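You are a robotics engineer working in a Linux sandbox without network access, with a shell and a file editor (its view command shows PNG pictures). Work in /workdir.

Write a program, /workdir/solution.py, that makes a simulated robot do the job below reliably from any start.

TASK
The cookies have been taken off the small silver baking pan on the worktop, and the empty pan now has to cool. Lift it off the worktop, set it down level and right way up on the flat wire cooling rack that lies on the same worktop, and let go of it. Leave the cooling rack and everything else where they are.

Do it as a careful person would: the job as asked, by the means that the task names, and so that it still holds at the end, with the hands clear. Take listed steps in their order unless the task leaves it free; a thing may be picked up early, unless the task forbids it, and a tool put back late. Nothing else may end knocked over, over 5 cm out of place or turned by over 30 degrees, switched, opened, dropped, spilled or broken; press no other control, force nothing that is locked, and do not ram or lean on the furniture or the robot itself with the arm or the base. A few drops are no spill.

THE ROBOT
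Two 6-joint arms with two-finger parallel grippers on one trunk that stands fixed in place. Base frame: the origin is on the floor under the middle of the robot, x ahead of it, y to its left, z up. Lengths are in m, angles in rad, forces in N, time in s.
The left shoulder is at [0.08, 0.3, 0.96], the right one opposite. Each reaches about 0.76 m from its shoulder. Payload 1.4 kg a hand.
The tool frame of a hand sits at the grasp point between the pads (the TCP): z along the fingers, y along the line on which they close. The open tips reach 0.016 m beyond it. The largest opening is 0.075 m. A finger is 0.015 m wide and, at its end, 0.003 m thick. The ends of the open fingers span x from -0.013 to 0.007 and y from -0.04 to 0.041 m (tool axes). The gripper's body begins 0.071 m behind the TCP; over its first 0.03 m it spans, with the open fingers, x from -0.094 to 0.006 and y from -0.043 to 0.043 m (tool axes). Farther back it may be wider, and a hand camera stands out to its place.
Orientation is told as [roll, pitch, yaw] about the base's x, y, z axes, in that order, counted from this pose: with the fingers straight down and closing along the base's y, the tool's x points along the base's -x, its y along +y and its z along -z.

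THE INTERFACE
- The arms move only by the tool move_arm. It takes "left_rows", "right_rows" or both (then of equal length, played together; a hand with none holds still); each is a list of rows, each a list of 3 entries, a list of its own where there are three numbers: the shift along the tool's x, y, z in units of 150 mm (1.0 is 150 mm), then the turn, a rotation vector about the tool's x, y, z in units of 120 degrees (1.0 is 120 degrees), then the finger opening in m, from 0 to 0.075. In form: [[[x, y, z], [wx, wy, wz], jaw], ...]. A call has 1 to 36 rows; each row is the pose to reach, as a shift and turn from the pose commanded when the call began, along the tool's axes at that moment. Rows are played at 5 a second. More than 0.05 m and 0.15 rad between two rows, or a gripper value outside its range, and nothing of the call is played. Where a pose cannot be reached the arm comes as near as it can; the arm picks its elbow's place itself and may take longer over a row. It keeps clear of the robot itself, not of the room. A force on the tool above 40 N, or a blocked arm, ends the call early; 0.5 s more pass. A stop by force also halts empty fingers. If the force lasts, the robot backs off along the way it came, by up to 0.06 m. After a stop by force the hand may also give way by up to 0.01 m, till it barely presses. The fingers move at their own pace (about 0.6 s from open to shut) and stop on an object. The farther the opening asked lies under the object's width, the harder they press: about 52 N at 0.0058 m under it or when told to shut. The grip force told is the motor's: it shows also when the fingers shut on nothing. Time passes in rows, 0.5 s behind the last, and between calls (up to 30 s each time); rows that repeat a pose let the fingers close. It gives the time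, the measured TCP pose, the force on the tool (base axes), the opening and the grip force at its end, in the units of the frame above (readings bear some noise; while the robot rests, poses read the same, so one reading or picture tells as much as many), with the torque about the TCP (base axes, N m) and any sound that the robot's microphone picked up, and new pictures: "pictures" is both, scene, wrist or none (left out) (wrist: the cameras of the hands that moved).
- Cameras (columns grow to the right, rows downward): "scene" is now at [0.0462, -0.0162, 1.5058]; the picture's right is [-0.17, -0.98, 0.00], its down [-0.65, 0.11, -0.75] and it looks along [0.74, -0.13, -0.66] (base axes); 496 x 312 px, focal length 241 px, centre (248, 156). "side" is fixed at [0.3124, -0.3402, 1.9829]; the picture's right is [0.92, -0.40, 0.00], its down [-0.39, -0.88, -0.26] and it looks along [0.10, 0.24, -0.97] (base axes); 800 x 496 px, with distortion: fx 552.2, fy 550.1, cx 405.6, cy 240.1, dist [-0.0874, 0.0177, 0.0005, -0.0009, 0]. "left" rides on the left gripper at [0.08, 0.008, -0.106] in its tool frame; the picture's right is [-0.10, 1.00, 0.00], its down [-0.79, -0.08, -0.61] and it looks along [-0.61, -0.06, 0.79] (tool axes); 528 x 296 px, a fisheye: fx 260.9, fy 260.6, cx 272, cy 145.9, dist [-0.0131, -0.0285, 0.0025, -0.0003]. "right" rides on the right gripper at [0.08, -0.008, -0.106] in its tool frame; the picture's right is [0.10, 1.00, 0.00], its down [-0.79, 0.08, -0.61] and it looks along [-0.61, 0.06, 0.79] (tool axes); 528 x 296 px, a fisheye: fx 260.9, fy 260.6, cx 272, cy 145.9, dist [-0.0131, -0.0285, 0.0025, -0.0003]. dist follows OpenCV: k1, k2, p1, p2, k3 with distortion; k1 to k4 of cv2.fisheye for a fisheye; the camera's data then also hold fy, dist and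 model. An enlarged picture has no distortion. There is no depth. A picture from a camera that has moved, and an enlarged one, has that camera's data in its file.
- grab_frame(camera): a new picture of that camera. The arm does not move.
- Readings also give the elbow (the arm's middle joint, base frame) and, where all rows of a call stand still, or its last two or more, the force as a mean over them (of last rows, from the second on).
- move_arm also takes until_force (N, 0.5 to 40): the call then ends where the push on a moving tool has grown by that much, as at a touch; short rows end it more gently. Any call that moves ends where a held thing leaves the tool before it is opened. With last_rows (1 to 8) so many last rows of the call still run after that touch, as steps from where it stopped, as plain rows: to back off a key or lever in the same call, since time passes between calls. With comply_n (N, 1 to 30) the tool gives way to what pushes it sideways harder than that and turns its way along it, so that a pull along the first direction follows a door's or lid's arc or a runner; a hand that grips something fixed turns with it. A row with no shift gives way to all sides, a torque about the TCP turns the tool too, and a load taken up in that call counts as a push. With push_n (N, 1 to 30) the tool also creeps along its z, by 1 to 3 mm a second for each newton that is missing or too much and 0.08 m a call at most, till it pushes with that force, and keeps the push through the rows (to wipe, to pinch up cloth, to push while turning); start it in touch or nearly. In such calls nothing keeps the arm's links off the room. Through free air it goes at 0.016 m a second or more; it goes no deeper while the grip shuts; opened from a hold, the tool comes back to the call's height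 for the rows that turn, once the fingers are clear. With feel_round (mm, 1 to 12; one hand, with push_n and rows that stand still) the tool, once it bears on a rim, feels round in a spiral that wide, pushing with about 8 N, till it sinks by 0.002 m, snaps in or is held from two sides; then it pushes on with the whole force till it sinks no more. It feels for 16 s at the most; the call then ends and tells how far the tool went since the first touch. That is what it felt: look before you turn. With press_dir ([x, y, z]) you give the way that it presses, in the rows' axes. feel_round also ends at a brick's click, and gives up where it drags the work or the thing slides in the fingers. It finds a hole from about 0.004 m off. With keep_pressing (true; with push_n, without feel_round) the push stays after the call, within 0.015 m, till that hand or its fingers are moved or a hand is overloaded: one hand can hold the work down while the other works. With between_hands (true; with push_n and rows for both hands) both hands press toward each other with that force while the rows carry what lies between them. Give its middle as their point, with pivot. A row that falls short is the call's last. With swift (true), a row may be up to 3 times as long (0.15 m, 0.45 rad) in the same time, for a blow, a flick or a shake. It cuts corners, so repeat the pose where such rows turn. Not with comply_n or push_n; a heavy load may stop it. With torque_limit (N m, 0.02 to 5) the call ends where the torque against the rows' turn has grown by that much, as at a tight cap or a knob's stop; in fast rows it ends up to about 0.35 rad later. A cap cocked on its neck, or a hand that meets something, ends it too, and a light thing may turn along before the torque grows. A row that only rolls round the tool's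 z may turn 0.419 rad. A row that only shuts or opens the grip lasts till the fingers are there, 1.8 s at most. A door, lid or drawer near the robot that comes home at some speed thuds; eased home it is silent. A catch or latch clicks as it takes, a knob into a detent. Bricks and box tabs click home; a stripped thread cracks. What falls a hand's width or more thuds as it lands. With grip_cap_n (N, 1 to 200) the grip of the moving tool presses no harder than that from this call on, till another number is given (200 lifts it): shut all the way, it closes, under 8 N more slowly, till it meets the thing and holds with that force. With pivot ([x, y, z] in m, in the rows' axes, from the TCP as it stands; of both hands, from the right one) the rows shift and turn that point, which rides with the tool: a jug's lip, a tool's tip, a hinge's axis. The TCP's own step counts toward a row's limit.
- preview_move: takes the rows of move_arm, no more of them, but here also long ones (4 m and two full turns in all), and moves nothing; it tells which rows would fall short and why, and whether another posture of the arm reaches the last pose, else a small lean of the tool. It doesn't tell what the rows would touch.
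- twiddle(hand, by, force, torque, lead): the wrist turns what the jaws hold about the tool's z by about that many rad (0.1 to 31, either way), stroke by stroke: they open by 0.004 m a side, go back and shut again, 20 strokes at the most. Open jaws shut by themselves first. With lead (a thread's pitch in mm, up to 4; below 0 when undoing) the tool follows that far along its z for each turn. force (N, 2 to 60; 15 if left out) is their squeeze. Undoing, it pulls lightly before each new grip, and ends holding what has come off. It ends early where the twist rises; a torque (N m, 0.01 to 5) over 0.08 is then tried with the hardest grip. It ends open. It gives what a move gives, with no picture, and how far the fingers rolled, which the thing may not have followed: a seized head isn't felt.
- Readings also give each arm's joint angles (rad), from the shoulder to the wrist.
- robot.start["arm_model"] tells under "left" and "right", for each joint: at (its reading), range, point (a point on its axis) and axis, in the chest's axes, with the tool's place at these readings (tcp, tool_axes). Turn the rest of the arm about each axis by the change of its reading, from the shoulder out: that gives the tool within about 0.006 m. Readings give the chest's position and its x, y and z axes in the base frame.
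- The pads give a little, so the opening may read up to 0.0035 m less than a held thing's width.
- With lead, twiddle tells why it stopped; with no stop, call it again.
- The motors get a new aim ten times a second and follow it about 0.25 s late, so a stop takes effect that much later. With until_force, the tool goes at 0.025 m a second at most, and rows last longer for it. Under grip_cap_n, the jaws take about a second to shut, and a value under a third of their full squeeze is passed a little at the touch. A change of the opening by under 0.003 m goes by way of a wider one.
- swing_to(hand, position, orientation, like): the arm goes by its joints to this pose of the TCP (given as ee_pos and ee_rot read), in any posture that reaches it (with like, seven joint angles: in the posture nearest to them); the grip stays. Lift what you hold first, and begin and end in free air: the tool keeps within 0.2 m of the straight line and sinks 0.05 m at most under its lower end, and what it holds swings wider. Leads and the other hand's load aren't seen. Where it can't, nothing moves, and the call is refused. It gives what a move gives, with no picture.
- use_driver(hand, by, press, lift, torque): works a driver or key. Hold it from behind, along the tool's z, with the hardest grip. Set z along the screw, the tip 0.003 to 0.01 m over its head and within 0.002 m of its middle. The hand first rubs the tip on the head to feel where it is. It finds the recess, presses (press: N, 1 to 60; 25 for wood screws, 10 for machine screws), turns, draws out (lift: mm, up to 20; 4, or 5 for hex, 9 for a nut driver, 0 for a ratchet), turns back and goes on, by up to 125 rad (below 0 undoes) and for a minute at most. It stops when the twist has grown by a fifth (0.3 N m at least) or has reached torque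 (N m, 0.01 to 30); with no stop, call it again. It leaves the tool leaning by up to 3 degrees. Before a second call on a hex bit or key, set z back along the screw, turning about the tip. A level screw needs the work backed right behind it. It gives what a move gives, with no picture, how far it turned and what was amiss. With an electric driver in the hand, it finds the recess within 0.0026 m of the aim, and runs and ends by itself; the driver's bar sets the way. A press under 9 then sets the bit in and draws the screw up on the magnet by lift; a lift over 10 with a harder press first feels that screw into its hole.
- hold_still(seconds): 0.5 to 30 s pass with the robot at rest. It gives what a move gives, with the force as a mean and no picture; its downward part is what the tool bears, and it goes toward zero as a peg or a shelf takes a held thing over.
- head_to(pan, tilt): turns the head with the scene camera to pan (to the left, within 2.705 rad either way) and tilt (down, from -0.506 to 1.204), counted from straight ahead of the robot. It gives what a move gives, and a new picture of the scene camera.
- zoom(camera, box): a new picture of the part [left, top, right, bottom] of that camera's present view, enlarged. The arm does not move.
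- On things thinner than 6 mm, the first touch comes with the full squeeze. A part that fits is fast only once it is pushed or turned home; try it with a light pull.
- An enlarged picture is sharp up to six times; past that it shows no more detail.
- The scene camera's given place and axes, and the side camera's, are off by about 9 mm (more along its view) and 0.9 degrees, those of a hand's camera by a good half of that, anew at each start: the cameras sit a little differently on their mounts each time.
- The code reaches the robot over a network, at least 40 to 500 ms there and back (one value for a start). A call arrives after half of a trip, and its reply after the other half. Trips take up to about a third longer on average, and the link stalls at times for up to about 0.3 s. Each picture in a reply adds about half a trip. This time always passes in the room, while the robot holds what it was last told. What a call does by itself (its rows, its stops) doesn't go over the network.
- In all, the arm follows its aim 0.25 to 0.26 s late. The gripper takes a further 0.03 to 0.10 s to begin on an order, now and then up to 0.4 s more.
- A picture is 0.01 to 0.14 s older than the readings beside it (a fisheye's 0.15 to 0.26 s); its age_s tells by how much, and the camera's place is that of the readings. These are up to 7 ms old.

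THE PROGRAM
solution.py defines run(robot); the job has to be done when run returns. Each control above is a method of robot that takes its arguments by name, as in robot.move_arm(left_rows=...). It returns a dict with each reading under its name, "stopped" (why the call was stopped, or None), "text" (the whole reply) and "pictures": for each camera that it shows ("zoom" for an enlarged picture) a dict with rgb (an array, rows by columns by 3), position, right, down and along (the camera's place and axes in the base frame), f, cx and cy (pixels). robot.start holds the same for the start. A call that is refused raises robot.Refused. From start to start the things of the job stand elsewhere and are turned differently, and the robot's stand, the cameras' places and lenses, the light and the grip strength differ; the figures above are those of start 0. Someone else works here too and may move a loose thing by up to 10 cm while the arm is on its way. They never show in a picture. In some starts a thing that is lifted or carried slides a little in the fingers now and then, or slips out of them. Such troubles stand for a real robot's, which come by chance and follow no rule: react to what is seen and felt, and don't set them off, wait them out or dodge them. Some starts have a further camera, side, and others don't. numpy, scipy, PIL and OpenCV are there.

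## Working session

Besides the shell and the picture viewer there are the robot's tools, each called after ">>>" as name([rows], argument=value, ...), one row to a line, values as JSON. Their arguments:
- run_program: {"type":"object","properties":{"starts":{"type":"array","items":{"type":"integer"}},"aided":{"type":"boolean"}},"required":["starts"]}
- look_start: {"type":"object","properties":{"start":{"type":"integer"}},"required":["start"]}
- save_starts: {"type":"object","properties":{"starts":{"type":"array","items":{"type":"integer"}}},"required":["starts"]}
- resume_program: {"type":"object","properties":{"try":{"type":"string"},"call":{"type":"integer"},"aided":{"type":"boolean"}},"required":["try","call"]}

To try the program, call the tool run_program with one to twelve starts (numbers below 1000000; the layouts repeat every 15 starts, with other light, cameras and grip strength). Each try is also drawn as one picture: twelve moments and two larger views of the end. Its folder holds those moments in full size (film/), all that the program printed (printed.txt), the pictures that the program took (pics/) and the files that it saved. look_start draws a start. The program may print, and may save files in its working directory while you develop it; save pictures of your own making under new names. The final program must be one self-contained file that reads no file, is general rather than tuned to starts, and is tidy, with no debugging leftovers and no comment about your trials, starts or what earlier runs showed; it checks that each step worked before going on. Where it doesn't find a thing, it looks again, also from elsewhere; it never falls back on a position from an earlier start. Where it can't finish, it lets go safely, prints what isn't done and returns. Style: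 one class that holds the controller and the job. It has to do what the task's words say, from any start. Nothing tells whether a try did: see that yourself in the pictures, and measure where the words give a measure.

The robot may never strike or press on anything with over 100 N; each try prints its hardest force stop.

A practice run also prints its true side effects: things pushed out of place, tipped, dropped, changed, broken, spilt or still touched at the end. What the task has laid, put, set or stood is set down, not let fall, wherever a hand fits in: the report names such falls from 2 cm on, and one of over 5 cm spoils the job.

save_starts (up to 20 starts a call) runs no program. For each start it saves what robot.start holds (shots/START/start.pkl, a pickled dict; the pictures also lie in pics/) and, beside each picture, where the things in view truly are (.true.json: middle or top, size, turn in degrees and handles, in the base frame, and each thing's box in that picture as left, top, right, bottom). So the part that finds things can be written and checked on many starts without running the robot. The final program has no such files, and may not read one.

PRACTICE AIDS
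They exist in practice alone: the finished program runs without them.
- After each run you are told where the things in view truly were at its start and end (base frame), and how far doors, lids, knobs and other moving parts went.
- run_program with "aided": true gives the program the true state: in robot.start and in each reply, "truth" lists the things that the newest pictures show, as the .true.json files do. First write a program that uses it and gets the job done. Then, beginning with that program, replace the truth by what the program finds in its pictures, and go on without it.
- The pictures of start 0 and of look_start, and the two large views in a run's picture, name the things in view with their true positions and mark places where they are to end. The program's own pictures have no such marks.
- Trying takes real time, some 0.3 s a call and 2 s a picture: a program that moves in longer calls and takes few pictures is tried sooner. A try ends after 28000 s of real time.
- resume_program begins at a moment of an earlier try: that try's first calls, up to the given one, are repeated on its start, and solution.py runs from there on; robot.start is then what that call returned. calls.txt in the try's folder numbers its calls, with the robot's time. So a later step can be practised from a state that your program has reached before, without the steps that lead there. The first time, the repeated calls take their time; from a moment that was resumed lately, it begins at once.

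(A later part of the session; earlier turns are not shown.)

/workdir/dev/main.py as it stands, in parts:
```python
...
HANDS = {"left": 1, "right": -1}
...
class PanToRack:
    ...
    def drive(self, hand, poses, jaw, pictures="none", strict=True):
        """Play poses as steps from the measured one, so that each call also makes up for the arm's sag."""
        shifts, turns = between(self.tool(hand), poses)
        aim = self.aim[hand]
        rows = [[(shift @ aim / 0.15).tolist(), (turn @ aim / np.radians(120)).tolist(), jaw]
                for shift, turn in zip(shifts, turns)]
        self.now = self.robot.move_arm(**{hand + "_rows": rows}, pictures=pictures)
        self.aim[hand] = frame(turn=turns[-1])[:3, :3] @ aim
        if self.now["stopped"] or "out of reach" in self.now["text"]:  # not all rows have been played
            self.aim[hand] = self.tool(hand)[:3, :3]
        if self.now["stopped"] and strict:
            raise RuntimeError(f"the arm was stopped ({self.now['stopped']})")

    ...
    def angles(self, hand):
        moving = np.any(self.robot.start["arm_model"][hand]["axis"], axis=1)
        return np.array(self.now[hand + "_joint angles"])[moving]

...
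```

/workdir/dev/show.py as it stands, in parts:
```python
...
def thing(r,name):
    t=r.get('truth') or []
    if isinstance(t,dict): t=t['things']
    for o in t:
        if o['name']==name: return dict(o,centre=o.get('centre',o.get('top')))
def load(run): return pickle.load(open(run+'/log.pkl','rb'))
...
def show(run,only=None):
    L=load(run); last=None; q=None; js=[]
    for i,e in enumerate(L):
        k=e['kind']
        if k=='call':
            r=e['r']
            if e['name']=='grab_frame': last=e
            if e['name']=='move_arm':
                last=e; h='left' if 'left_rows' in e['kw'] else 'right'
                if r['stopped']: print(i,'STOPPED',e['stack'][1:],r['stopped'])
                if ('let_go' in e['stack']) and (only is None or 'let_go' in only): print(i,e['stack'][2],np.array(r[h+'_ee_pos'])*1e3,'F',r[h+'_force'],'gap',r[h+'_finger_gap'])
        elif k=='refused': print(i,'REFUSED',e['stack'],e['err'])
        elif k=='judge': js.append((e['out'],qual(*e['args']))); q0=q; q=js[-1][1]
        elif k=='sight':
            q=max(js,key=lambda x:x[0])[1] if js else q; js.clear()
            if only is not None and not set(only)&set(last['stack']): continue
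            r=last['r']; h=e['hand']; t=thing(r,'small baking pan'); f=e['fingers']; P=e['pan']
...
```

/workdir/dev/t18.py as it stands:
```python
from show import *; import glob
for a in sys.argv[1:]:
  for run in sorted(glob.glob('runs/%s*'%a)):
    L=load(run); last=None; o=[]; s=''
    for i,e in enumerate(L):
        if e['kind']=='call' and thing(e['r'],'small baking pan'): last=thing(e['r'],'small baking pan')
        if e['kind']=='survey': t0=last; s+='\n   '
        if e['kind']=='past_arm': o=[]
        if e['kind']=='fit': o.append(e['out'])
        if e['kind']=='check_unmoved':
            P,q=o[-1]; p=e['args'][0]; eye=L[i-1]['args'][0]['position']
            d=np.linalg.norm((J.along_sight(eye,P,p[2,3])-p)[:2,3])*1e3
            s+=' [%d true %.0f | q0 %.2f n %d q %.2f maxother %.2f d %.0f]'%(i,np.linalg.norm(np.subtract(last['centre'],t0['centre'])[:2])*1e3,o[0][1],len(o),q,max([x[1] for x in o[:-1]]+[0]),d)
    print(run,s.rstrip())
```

```bash
cd /workdir && cat dev/main.py dev/wrap.py > solution.py; cp dev/main.py dev/main_v035.py
```

```text
(no output)
```

>>> run_program(starts=[1046,1047,1050,1052,1054,1062], aided=true)

```text
start 1046: the program ran to its end; ended at 90 s after 58 calls; force stops 0; side effects: none; picture: runs/035_start1046/film.png
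truly, at the start (base frame, m): small baking pan middle [0.504, -0.248, 0.922], turned -90.0 degrees; cooling rack top [0.552, 0.147, 0.928], turned 71.0 degrees; cooling rack middle [0.552, 0.147, 0.919], turned 71.0 degrees; mini oven door middle [0.667, -0.351, 1.053], turned to -0.0 degrees (shut 0.0, open 88.0); top supply cupboard drawer middle [0.663, 0.478, 0.787], slid to 0.0 (shut 0.0, open 0.475); right supply cupboard cupboard door middle [0.465, -0.425, 0.515], turned to 0.0 degrees (shut 0.0, open 94.0); dish cloth middle [0.602, 0.608, 0.911], its own corners [[0.433, 0.767, 0.911], [0.444, 0.462, 0.912], [0.752, 0.461, 0.911], [0.741, 0.765, 0.911]], 100% lying open
truly, at the end (base frame, m): small baking pan middle [0.542, 0.123, 0.94], turned -104.0 degrees; cooling rack top [0.552, 0.147, 0.928], turned 71.0 degrees; dish cloth middle [0.602, 0.608, 0.911], its own corners [[0.433, 0.767, 0.911], [0.444, 0.462, 0.912], [0.752, 0.461, 0.911], [0.741, 0.765, 0.911]], 100% lying open; mini oven timer dial middle [0.653, -0.572, 1.004], turned to -0.0 degrees (shut 0.0, open 270.0); mini oven temperature dial middle [0.653, -0.572, 1.102], turned to -0.0 degrees (shut 0.0, open 270.0); mini oven door middle [0.667, -0.351, 1.053], turned to -0.0 degrees (shut 0.0, open 88.0); cooling rack middle [0.552, 0.147, 0.919], turned 71.0 degrees
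truly, parts that move: mini oven door turns from 0 (shut) to 88 (open) degrees: -0 at the start, -0 to -0 on the way, -0 at the end; top supply cupboard drawer slides from 0 (shut) to 475 (open) mm: 0 at the start, 0 to 0 on the way, 0 at the end; right supply cupboard cupboard door turns from 0 (shut) to 94 (open) degrees: 0 at the start, 0 to 0 on the way, 0 at the end; mini oven timer dial turns from 0 (shut) to 270 (open) degrees: -0 at the start, -0 to -0 on the way, -0 at the end; mini oven temperature dial turns from 0 (shut) to 270 (open) degrees: -0 at the start, -0 to -0 on the way, -0 at the end
Done: the pan lies level on the cooling rack and the hands are clear.

start 1047: the program ran to its end; ended at 97 s after 65 calls; force stops 0; side effects: none; picture: runs/035_start1047/film.png
truly, at the start (base frame, m): small baking pan middle [0.654, -0.121, 0.922], turned 18.0 degrees; cooling rack top [0.59, 0.196, 0.928], turned 0.0 degrees; cooling rack middle [0.59, 0.196, 0.919], turned 0.0 degrees; top supply cupboard drawer middle [0.663, 0.428, 0.787], slid to 0.0 (shut 0.0, open 0.475); dish cloth middle [0.602, 0.558, 0.911], its own corners [[0.433, 0.717, 0.911], [0.444, 0.412, 0.912], [0.752, 0.411, 0.911], [0.741, 0.715, 0.911]], 100% lying open; mini oven door middle [0.667, -0.401, 1.053], turned to -0.0 degrees (shut 0.0, open 88.0); right supply cupboard cupboard door middle [0.465, -0.475, 0.515], turned to 0.0 degrees (shut 0.0, open 94.0); second supply cupboard drawer middle [0.663, 0.428, 0.641], slid to 0.0 (shut 0.0, open 0.475)
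truly, at the end (base frame, m): small baking pan middle [0.599, 0.196, 0.94], turned -2.0 degrees; cooling rack top [0.59, 0.196, 0.928], turned 0.0 degrees; dish cloth middle [0.602, 0.558, 0.911], its own corners [[0.433, 0.717, 0.911], [0.444, 0.412, 0.912], [0.752, 0.411, 0.911], [0.741, 0.715, 0.911]], 100% lying open; mini oven door middle [0.667, -0.401, 1.053], turned to -0.0 degrees (shut 0.0, open 88.0); cooling rack middle [0.59, 0.196, 0.919], turned 0.0 degrees; mini oven timer dial middle [0.653, -0.622, 1.004], turned to -0.0 degrees (shut 0.0, open 270.0); mini oven temperature dial middle [0.653, -0.622, 1.102], turned to -0.0 degrees (shut 0.0, open 270.0)
truly, parts that move: top supply cupboard drawer slides from 0 (shut) to 475 (open) mm: 0 at the start, 0 to 0 on the way, 0 at the end; mini oven door turns from 0 (shut) to 88 (open) degrees: -0 at the start, -0 to -0 on the way, -0 at the end; right supply cupboard cupboard door turns from 0 (shut) to 94 (open) degrees: 0 at the start, 0 to 0 on the way, 0 at the end; second supply cupboard drawer slides from 0 (shut) to 475 (open) mm: 0 at the start, 0 to 0 on the way, 0 at the end; mini oven timer dial turns from 0 (shut) to 270 (open) degrees: -0 at the start, -0 to -0 on the way, -0 at the end; mini oven temperature dial turns from 0 (shut) to 270 (open) degrees: -0 at the start, -0 to -0 on the way, -0 at the end; left supply cupboard cupboard door turns from 0 (shut) to 94 (open) degrees: 0 at the start, 0 to 0 on the way, 0 at the end
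Done: the pan lies level on the cooling rack and the hands are clear.

start 1050: the program ran to its end; ended at 348 s after 187 calls; force stops 0; side effects: none; picture: runs/035_start1050/film.png
truly, at the start (base frame, m): small baking pan middle [0.521, -0.295, 0.922], turned 71.0 degrees; cooling rack top [0.59, 0.09, 0.928], turned 0.0 degrees; cooling rack middle [0.59, 0.09, 0.919], turned 0.0 degrees; top supply cupboard drawer middle [0.663, 0.428, 0.787], slid to 0.0 (shut 0.0, open 0.475); dish cloth middle [0.602, 0.558, 0.911], its own corners [[0.433, 0.717, 0.911], [0.444, 0.412, 0.912], [0.752, 0.411, 0.911], [0.741, 0.715, 0.911]], 100% lying open; mini oven timer dial middle [0.653, -0.622, 1.004], turned to -0.0 degrees (shut 0.0, open 270.0); right supply cupboard cupboard door middle [0.465, -0.475, 0.515], turned to 0.0 degrees (shut 0.0, open 94.0); mini oven temperature dial middle [0.653, -0.622, 1.102], turned to -0.0 degrees (shut 0.0, open 270.0)
truly, at the end (base frame, m): small baking pan middle [0.601, 0.089, 0.94], turned -180.0 degrees; cooling rack top [0.592, 0.09, 0.928], turned 0.0 degrees; dish cloth middle [0.602, 0.558, 0.911], its own corners [[0.433, 0.717, 0.911], [0.444, 0.412, 0.912], [0.752, 0.411, 0.911], [0.741, 0.715, 0.911]], 100% lying open; mini oven door middle [0.667, -0.401, 1.053], turned to -0.0 degrees (shut 0.0, open 88.0); mini oven timer dial middle [0.653, -0.622, 1.004], turned to -0.0 degrees (shut 0.0, open 270.0); mini oven temperature dial middle [0.653, -0.622, 1.102], turned to -0.0 degrees (shut 0.0, open 270.0)
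truly, parts that move: top supply cupboard drawer slides from 0 (shut) to 475 (open) mm: 0 at the start, 0 to 0 on the way, 0 at the end; mini oven timer dial turns from 0 (shut) to 270 (open) degrees: -0 at the start, -0 to -0 on the way, -0 at the end; right supply cupboard cupboard door turns from 0 (shut) to 94 (open) degrees: 0 at the start, 0 to 0 on the way, 0 at the end; mini oven temperature dial turns from 0 (shut) to 270 (open) degrees: -0 at the start, -0 to -0 on the way, -0 at the end; mini oven door turns from 0 (shut) to 88 (open) degrees: -0 at the start, -0 to -0 on the way, -0 at the end; left supply cupboard cupboard door turns from 0 (shut) to 94 (open) degrees: 0 at the start, 0 to 0 on the way, 0 at the end; second supply cupboard drawer slides from 0 (shut) to 475 (open) mm: 0 at the start, 0 to 0 on the way, 0 at the end
Done: the pan lies level on the cooling rack and the hands are clear.

start 1052: the program ran to its end; ended at 144 s after 78 calls; force stops 0; side effects: none; picture: runs/035_start1052/film.png
truly, at the start (base frame, m): small baking pan middle [0.655, -0.119, 0.922], turned -166.0 degrees; cooling rack top [0.599, 0.165, 0.928], turned 1.0 degrees; cooling rack middle [0.599, 0.165, 0.919], turned 1.0 degrees; dish cloth middle [0.602, 0.508, 0.911], its own corners [[0.433, 0.667, 0.911], [0.444, 0.362, 0.912], [0.752, 0.361, 0.911], [0.741, 0.665, 0.911]], 100% lying open; top supply cupboard drawer middle [0.663, 0.378, 0.787], slid to 0.0 (shut 0.0, open 0.475); mini oven door middle [0.667, -0.451, 1.053], turned to -0.0 degrees (shut 0.0, open 88.0); second supply cupboard drawer middle [0.663, 0.378, 0.641], slid to 0.0 (shut 0.0, open 0.475); left supply cupboard cupboard door middle [0.465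, -0.118, 0.515], turned to 0.0 degrees (shut 0.0, open 94.0)
truly, at the end (base frame, m): small baking pan middle [0.603, 0.177, 0.94], turned -178.0 degrees; cooling rack top [0.599, 0.165, 0.928], turned 2.0 degrees; dish cloth middle [0.602, 0.508, 0.911], its own corners [[0.433, 0.667, 0.911], [0.444, 0.362, 0.912], [0.752, 0.361, 0.911], [0.741, 0.665, 0.911]], 100% lying open; mini oven door middle [0.667, -0.451, 1.053], turned to -0.0 degrees (shut 0.0, open 88.0)
truly, parts that move: top supply cupboard drawer slides from 0 (shut) to 475 (open) mm: 0 at the start, 0 to 0 on the way, 0 at the end; mini oven door turns from 0 (shut) to 88 (open) degrees: -0 at the start, -0 to -0 on the way, -0 at the end; second supply cupboard drawer slides from 0 (shut) to 475 (open) mm: 0 at the start, 0 to 0 on the way, 0 at the end; left supply cupboard cupboard door turns from 0 (shut) to 94 (open) degrees: 0 at the start, 0 to 0 on the way, 0 at the end
Starting afresh: the pan has been moved.
Done: the pan lies level on the cooling rack and the hands are clear.

start 1054: the program ran to its end; ended at 142 s after 84 calls; force stops 0; side effects: none; picture: runs/035_start1054/film.png
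truly, at the start (base frame, m): small baking pan middle [0.519, -0.227, 0.922], turned 81.0 degrees; cooling rack top [0.554, 0.163, 0.928], turned -108.0 degrees; cooling rack middle [0.554, 0.163, 0.919], turned -108.0 degrees; top supply cupboard drawer middle [0.663, 0.428, 0.787], slid to 0.0 (shut 0.0, open 0.475); dish cloth middle [0.602, 0.558, 0.911], its own corners [[0.433, 0.717, 0.911], [0.444, 0.412, 0.912], [0.752, 0.411, 0.911], [0.741, 0.715, 0.911]], 100% lying open; mini oven door middle [0.667, -0.401, 1.053], turned to -0.0 degrees (shut 0.0, open 88.0); right supply cupboard cupboard door middle [0.465, -0.475, 0.515], turned to 0.0 degrees (shut 0.0, open 94.0); second supply cupboard drawer middle [0.663, 0.428, 0.641], slid to 0.0 (shut 0.0, open 0.475)
truly, at the end (base frame, m): small baking pan middle [0.564, 0.153, 0.94], turned 71.0 degrees; cooling rack top [0.554, 0.163, 0.928], turned -108.0 degrees; dish cloth middle [0.602, 0.558, 0.911], its own corners [[0.433, 0.717, 0.911], [0.444, 0.412, 0.912], [0.752, 0.411, 0.911], [0.741, 0.715, 0.911]], 100% lying open; cooling rack middle [0.554, 0.163, 0.919], turned -108.0 degrees; mini oven door middle [0.667, -0.401, 1.053], turned to -0.0 degrees (shut 0.0, open 88.0); mini oven timer dial middle [0.653, -0.622, 1.004], turned to -0.0 degrees (shut 0.0, open 270.0); mini oven temperature dial middle [0.653, -0.622, 1.102], turned to -0.0 degrees (shut 0.0, open 270.0)
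truly, parts that move: top supply cupboard drawer slides from 0 (shut) to 475 (open) mm: 0 at the start, 0 to 0 on the way, 0 at the end; mini oven door turns from 0 (shut) to 88 (open) degrees: -0 at the start, -0 to -0 on the way, -0 at the end; right supply cupboard cupboard door turns from 0 (shut) to 94 (open) degrees: 0 at the start, 0 to 0 on the way, 0 at the end; second supply cupboard drawer slides from 0 (shut) to 475 (open) mm: 0 at the start, 0 to 0 on the way, 0 at the end; mini oven timer dial turns from 0 (shut) to 270 (open) degrees: -0 at the start, -0 to -0 on the way, -0 at the end; mini oven temperature dial turns from 0 (shut) to 270 (open) degrees: -0 at the start, -0 to -0 on the way, -0 at the end; left supply cupboard cupboard door turns from 0 (shut) to 94 (open) degrees: 0 at the start, 0 to 0 on the way, 0 at the end
Starting afresh: the pan has been moved.
Done: the pan lies level on the cooling rack and the hands are clear.

start 1062: the program ran to its end; ended at 94 s after 62 calls; force stops 0; side effects: none; picture: runs/035_start1062/film.png
truly, at the start (base frame, m): small baking pan middle [0.654, -0.121, 0.922], turned 18.0 degrees; cooling rack top [0.59, 0.196, 0.928], turned 0.0 degrees; cooling rack middle [0.59, 0.196, 0.919], turned 0.0 degrees; top supply cupboard drawer middle [0.663, 0.428, 0.787], slid to 0.0 (shut 0.0, open 0.475); dish cloth middle [0.602, 0.558, 0.911], its own corners [[0.433, 0.717, 0.911], [0.444, 0.412, 0.912], [0.752, 0.411, 0.911], [0.741, 0.715, 0.911]], 100% lying open; mini oven door middle [0.667, -0.401, 1.053], turned to -0.0 degrees (shut 0.0, open 88.0); right supply cupboard cupboard door middle [0.465, -0.475, 0.515], turned to 0.0 degrees (shut 0.0, open 94.0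); second supply cupboard drawer middle [0.663, 0.428, 0.641], slid to 0.0 (shut 0.0, open 0.475)
truly, at the end (base frame, m): small baking pan middle [0.603, 0.205, 0.94], turned 5.0 degrees; cooling rack top [0.59, 0.196, 0.928], turned 0.0 degrees; dish cloth middle [0.602, 0.558, 0.911], its own corners [[0.433, 0.717, 0.911], [0.444, 0.412, 0.912], [0.752, 0.411, 0.911], [0.741, 0.715, 0.911]], 100% lying open; cooling rack middle [0.59, 0.196, 0.919], turned 0.0 degrees; mini oven door middle [0.667, -0.401, 1.053], turned to -0.0 degrees (shut 0.0, open 88.0); mini oven timer dial middle [0.653, -0.622, 1.004], turned to -0.0 degrees (shut 0.0, open 270.0); mini oven temperature dial middle [0.653, -0.622, 1.102], turned to -0.0 degrees (shut 0.0, open 270.0)
truly, parts that move: top supply cupboard drawer slides from 0 (shut) to 475 (open) mm: 0 at the start, 0 to 0 on the way, 0 at the end; mini oven door turns from 0 (shut) to 88 (open) degrees: -0 at the start, -0 to -0 on the way, -0 at the end; right supply cupboard cupboard door turns from 0 (shut) to 94 (open) degrees: 0 at the start, 0 to 0 on the way, 0 at the end; second supply cupboard drawer slides from 0 (shut) to 475 (open) mm: 0 at the start, 0 to 0 on the way, 0 at the end; mini oven timer dial turns from 0 (shut) to 270 (open) degrees: -0 at the start, -0 to -0 on the way, -0 at the end; mini oven temperature dial turns from 0 (shut) to 270 (open) degrees: -0 at the start, -0 to -0 on the way, -0 at the end; left supply cupboard cupboard door turns from 0 (shut) to 94 (open) degrees: 0 at the start, 0 to 0 on the way, 0 at the end
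Done: the pan lies level on the cooling rack and the hands are clear.
```

```bash
cd /workdir && cp dev/main.py solution.py; python dev/brief.py 035; python dev/t18.py 035; cat > dev/t33.py <<'E'
from show import *; import glob
for run in sorted(glob.glob('runs/%s*'%sys.argv[1])):
    L=load(run); s=run[5:]; seq=[]
    for i,e in enumerate(L):
        if e['kind']=='call' and e['name']=='move_arm':
            r=e['r']; h='left' if 'left_rows' in e['kw'] else 'right'; t=thing(r,'small baking pan')
            for k in r:
                if 'reach' in k: s+='\n   %d %s %s'%(i,e['stack'][1:],r[k])
            if e['stack'][-2:]==['let_go','drive']: s+='\n   open: elbow %.2f'%r[h+'_joint angles'][3]; seq=[1]
            elif e['stack'][-3:]==['let_go','nudge','drive']: s+=' -> %.2f'%r[h+'_joint angles'][3]
            if 'park' in e['stack']: s+=' [park miss %.0f]'%(np.linalg.norm(np.subtract(r[h+'_ee_pos'],(0.25,HANDS[h]*.45,1.02)))*1e3)
    print(s)
E
python dev/t33.py 035
```

```text
runs/035_start1046
   27 survey pan [ 495. -234.  911.] rel [-390.  -84.] 18 tilt 0.6 q 0.63 0.53 | 0.57 0.55 room -335
   grip right long lean 23
   wrist q min 0.49 0.35 0.27 | held a 39..40 bk -9..-5 al 3 gf 56 looks 16 | carry foot 30..43 tilt<=2; last foot 18
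   384 survey pan [528. 139. 929.] rel [-24.  -0.] 5 tilt 0.9 q 0.61 0.58 | 0.58 0.54 room 24
runs/035_start1047
   27 survey pan [ 662. -135.  899.] rel [  65. -315.] 17 tilt 1.2 q 0.58 0.53 | 0.54 0.48 room -309
   grip right short lean 23
   wrist q min 0.39 0.24 0.09 | held a 38..42 bk -10..-6 al 5 gf 54 looks 18 | carry foot 39..46 tilt<=2; last foot 18
   423 survey pan [617. 184. 909.] rel [11.  1.] 178 tilt 1.3 q 0.53 0.46 | 0.54 0.51 room 28
runs/035_start1050
   27 survey pan [ 518. -274.  899.] rel [ -72. -384.] 71 tilt 0.8 q 0.64 0.56 | 0.53 0.46 room -400
   grip right long lean 0
   wrist q min 0.48 0.31 0.27 | held a 39..42 bk -7..-3 al 2 gf 52 looks 19 | carry foot 31..39 tilt<=3; last foot 17
   430 survey pan [583. 119. 918.] rel [1. 8.] 117 tilt 0.9 q 0.56 0.39 | 0.56 0.53 room -27
   grip right long lean 0
   wrist q min 0.49 0.28 0.27 | held a 38..40 bk -3..3 al 4 gf 52 looks 10 | carry foot 34..37 tilt<=2; last foot 17
   693 survey pan [570. 120. 918.] rel [-14.   9.] 138 tilt 0.4 q 0.58 0.43 | 0.60 0.54 room -26
   grip left short lean 7
   wrist q min 0.44 0.26 0.28 | held a 38..43 bk -8..-4 al 1 gf 52 looks 11 | carry foot 39..40 tilt<=2; last foot 17
   972 survey pan [589. 106. 918.] rel [ 4. -4.] 161 tilt 1.1 q 0.59 0.53 | 0.57 0.50 room -1
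   grip left short lean 0
   wrist q min 0.51 0.34 0.29 | held a 38..51 bk -9..-6 al 3 gf 52 looks 11 | carry foot 42..47 tilt<=2; last foot 17
   1244 survey pan [596. 111. 916.] rel [10. -1.] 0 tilt 0.9 q 0.55 0.49 | 0.55 0.49 room 31
runs/035_start1052
   27 survey pan [ 646. -119.  904.] rel [  52. -285.] 13 tilt 0.3 q 0.61 0.56 | 0.55 0.53 room -273
   grip right short lean 15
   wrist q min 0.51 0.33 0.16
   111 survey pan [ 695. -139.  903.] rel [ 100. -306.] 13 tilt 0.3 q 0.60 0.53 | 0.53 0.47 room -294
   grip right short lean 23
   wrist q min 0.40 0.24 0.13 | held a 38..42 bk -13..-7 al 2 gf 51 looks 16 | carry foot 35..44 tilt<=2; last foot 18
   478 survey pan [587. 178. 925.] rel [ 6. 15.] 1 tilt 0.7 q 0.52 0.47 | 0.55 0.52 room 16
runs/035_start1054
   27 survey pan [ 527. -225.  906.] rel [-381.  -91.] 9 tilt 0.3 q 0.63 0.48 | 0.54 0.44 room -319
   grip right long lean 23
   wrist q min 0.50 0.48 0.28
   103 survey pan [ 552. -206.  903.] rel [-355. -109.] 9 tilt 0.5 q 0.63 0.51 | 0.54 0.44 room -292
   grip left long lean 23
   wrist q min 0.52 0.37 0.26 | held a 39..41 bk -10..-3 al 2 gf 54 looks 17 | carry foot 37..48 tilt<=4; last foot 17
   484 survey pan [570. 157. 921.] rel [ -3. -15.] -1 tilt 0.3 q 0.60 0.54 | 0.56 0.49 room 16
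runs/035_start1062
   27 survey pan [ 652. -147.  915.] rel [  70. -317.] 17 tilt 0.9 q 0.60 0.54 | 0.54 0.49 room -311
   grip right short lean 23
   wrist q min 0.39 0.22 0.15 | held a 39..42 bk -11..-3 al 8 gf 54 looks 17 | carry foot 34..46 tilt<=2; last foot 18
   409 survey pan [607. 182. 929.] rel [15. 10.] 5 tilt 1.2 q 0.54 0.48 | 0.57 0.53 room 14
runs/035_start1046 
    [62 true 0 | q0 0.63 n 1 q 0.63 maxother 0.00 d 0] [96 true 1 | q0 0.64 n 1 q 0.64 maxother 0.00 d 1]
runs/035_start1047 
    [62 true 0 | q0 0.62 n 1 q 0.62 maxother 0.00 d 1] [104 true 3 | q0 0.61 n 1 q 0.61 maxother 0.00 d 3]
runs/035_start1050 
    [62 true 0 | q0 0.54 n 1 q 0.54 maxother 0.00 d 1] [100 true 5 | q0 0.60 n 1 q 0.60 maxother 0.00 d 5]
    [465 true 0 | q0 0.55 n 1 q 0.55 maxother 0.00 d 1] [499 true 7 | q0 0.55 n 1 q 0.55 maxother 0.00 d 7]
    [728 true 0 | q0 0.62 n 1 q 0.62 maxother 0.00 d 1] [762 true 1 | q0 0.60 n 1 q 0.60 maxother 0.00 d 1]
    [1007 true 0 | q0 0.63 n 1 q 0.63 maxother 0.00 d 1] [1037 true 0 | q0 0.64 n 1 q 0.64 maxother 0.00 d 0]
runs/035_start1052 
    [82 true 52 | q0 0.61 n 1 q 0.61 maxother 0.00 d 51]
    [146 true 0 | q0 0.62 n 1 q 0.62 maxother 0.00 d 1] [192 true 2 | q0 0.62 n 1 q 0.62 maxother 0.00 d 3]
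runs/035_start1054 
    [74 true 30 | q0 0.62 n 1 q 0.62 maxother 0.00 d 29]
    [138 true 0 | q0 0.65 n 1 q 0.65 maxother 0.00 d 0] [176 true 5 | q0 0.59 n 1 q 0.59 maxother 0.00 d 4]
runs/035_start1062 
    [66 true 0 | q0 0.63 n 1 q 0.63 maxother 0.00 d 1] [108 true 7 | q0 0.62 n 1 q 0.62 maxother 0.00 d 6]
035_start1046 [park miss 4] [park miss 4]
   open: elbow 0.85 -> 0.87 -> 0.92 -> 0.96 [park miss 3]
035_start1047 [park miss 3] [park miss 2]
   open: elbow 0.77 -> 0.87 -> 0.99 -> 1.25 [park miss 3]
035_start1050 [park miss 2] [park miss 3]
   open: elbow 1.25 -> 1.29 -> 1.43 -> 1.62 [park miss 7]
   open: elbow 1.50 -> 1.52 -> 1.59 -> 1.65 [park miss 9]
   open: elbow 2.00 -> 2.02 -> 2.04 -> 2.06 [park miss 3]
   open: elbow 1.86 -> 1.85 -> 1.88 -> 1.89 [park miss 4]
035_start1052 [park miss 4] [park miss 4] -> 1.56 -> 1.57 -> 1.57 [park miss 6]
   open: elbow 0.89 -> 0.96 -> 1.08 -> 1.28 [park miss 6]
035_start1054 [park miss 4] [park miss 5] -> 2.18 -> 2.12 -> 2.05 [park miss 3]
   open: elbow 2.21 -> 2.23 -> 2.22 -> 2.20 [park miss 2]
035_start1062 [park miss 4] [park miss 5]
   open: elbow 0.60 -> 0.70 -> 0.89 -> 1.19 [park miss 5]
```

```bash
cd /workdir && diff dev/main_v029.py solution.py; python -m pyflakes solution.py 2>&1 | head; grep -nE "truth|open\(|pickle|start [0-9]|trial|TODO|debug" solution.py; wc -l solution.py; python - <<'E'
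import ast,re
s=open('/workdir/solution.py').read(); t=ast.parse(s)
names=[n.name for n in ast.walk(t) if isinstance(n,ast.FunctionDef)]+re.findall(r'\b[A-Z][A-Z_]{2,}\b',s)
print('used once:',[n for n in set(names) if len(re.findall(r'\b%s\b'%n,s))<2])
E
```

```text
25a26
> STRETCHED = 1.3  # with the elbow bent by less, the hand is within 0.1 m of the end of its reach
307,310c308,313
<         start = self.tool(hand)
<         way_out = (start @ np.linalg.inv(self.twist))[:3, 2]
<         for distance, jaw in ((0.02, 0.02), (0.045, 0.03), (0.09, 0.05)):
<             self.nudge(start[:3, 3] + way_out * distance - self.tool(hand)[:3, 3], np.zeros(3), jaw)
---
>         start = self.tool(hand)[:3, 3]
>         way_out = (self.tool(hand) @ np.linalg.inv(self.twist))[:3, 2]
>         # A stretched arm cannot go straight back, so it comes toward its shoulder as the fingers get free.
>         inward = unit((self.joints(hand, "point")[0] - start) * (1, 1, 0)) * (self.angles(hand)[2] < STRETCHED)
>         for back, bend, jaw in ((0.02, 0.003, 0.02), (0.045, 0.018, 0.03), (0.09, 0.045, 0.05)):
>             self.nudge(start + back * way_out + bend * inward - self.tool(hand)[:3, 3], np.zeros(3), jaw)
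393c396
<         if self.now["stopped"]:
---
>         if self.now["stopped"] or "out of reach" in self.now["text"]:  # not all rows have been played
395,396c398,399
<             if strict:
<                 raise RuntimeError(f"the arm was stopped ({self.now['stopped']})")
---
>         if self.now["stopped"] and strict:
>             raise RuntimeError(f"the arm was stopped ({self.now['stopped']})")
412c415,424
<         """Go far by turning the joints evenly, in an arch where the hand would come low."""
---
>         """Go far with an empty hand, and on again where the arm has fallen short on the way."""
>         for _ in range(4):
>             self.aim[hand] = self.tool(hand)[:3, :3]  # with no load the hand is turned as it was told
>             self.drive(hand, self.arch(hand, goal), jaw, pictures)
>             if np.linalg.norm(between(self.tool(hand), goal)[0]) < 0.04:
>                 return
>         raise RuntimeError(f"the {hand} hand does not get to where it is sent")
> 
>     def arch(self, hand, goal):
>         """Poses that turn the joints evenly to a goal, raised where the hand would come low."""
423c435
<         self.drive(hand, np.concatenate([poses[1:], poses[-1:]]), jaw, pictures)
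---
>         return np.concatenate([poses[1:], poses[-1:]])
546c558,559
<         joints = self.forward(self.hand, self.angles(self.hand)[None])[1][0]
---
>         _, (joints,), (axes,) = self.forward(self.hand, self.angles(self.hand)[None])
>         wrist_motor = joints[4], joints[4] + 0.035 * HANDS[self.hand] * axes[4]
548c561
<         for first, second in zip(joints[1:], joints[2:]):
---
>         for first, second in (*zip(joints[1:], joints[2:]), wrist_motor):
557c570
<             if quality > CLEAR_FIT:
---
>             if quality > CLEAR_FIT - 0.05 * (not any(shift)):  # the expected place needs less proof
python3.13: No module named pyflakes
853 solution.py
used once: ['__init__', 'INTER_LINEAR']
```

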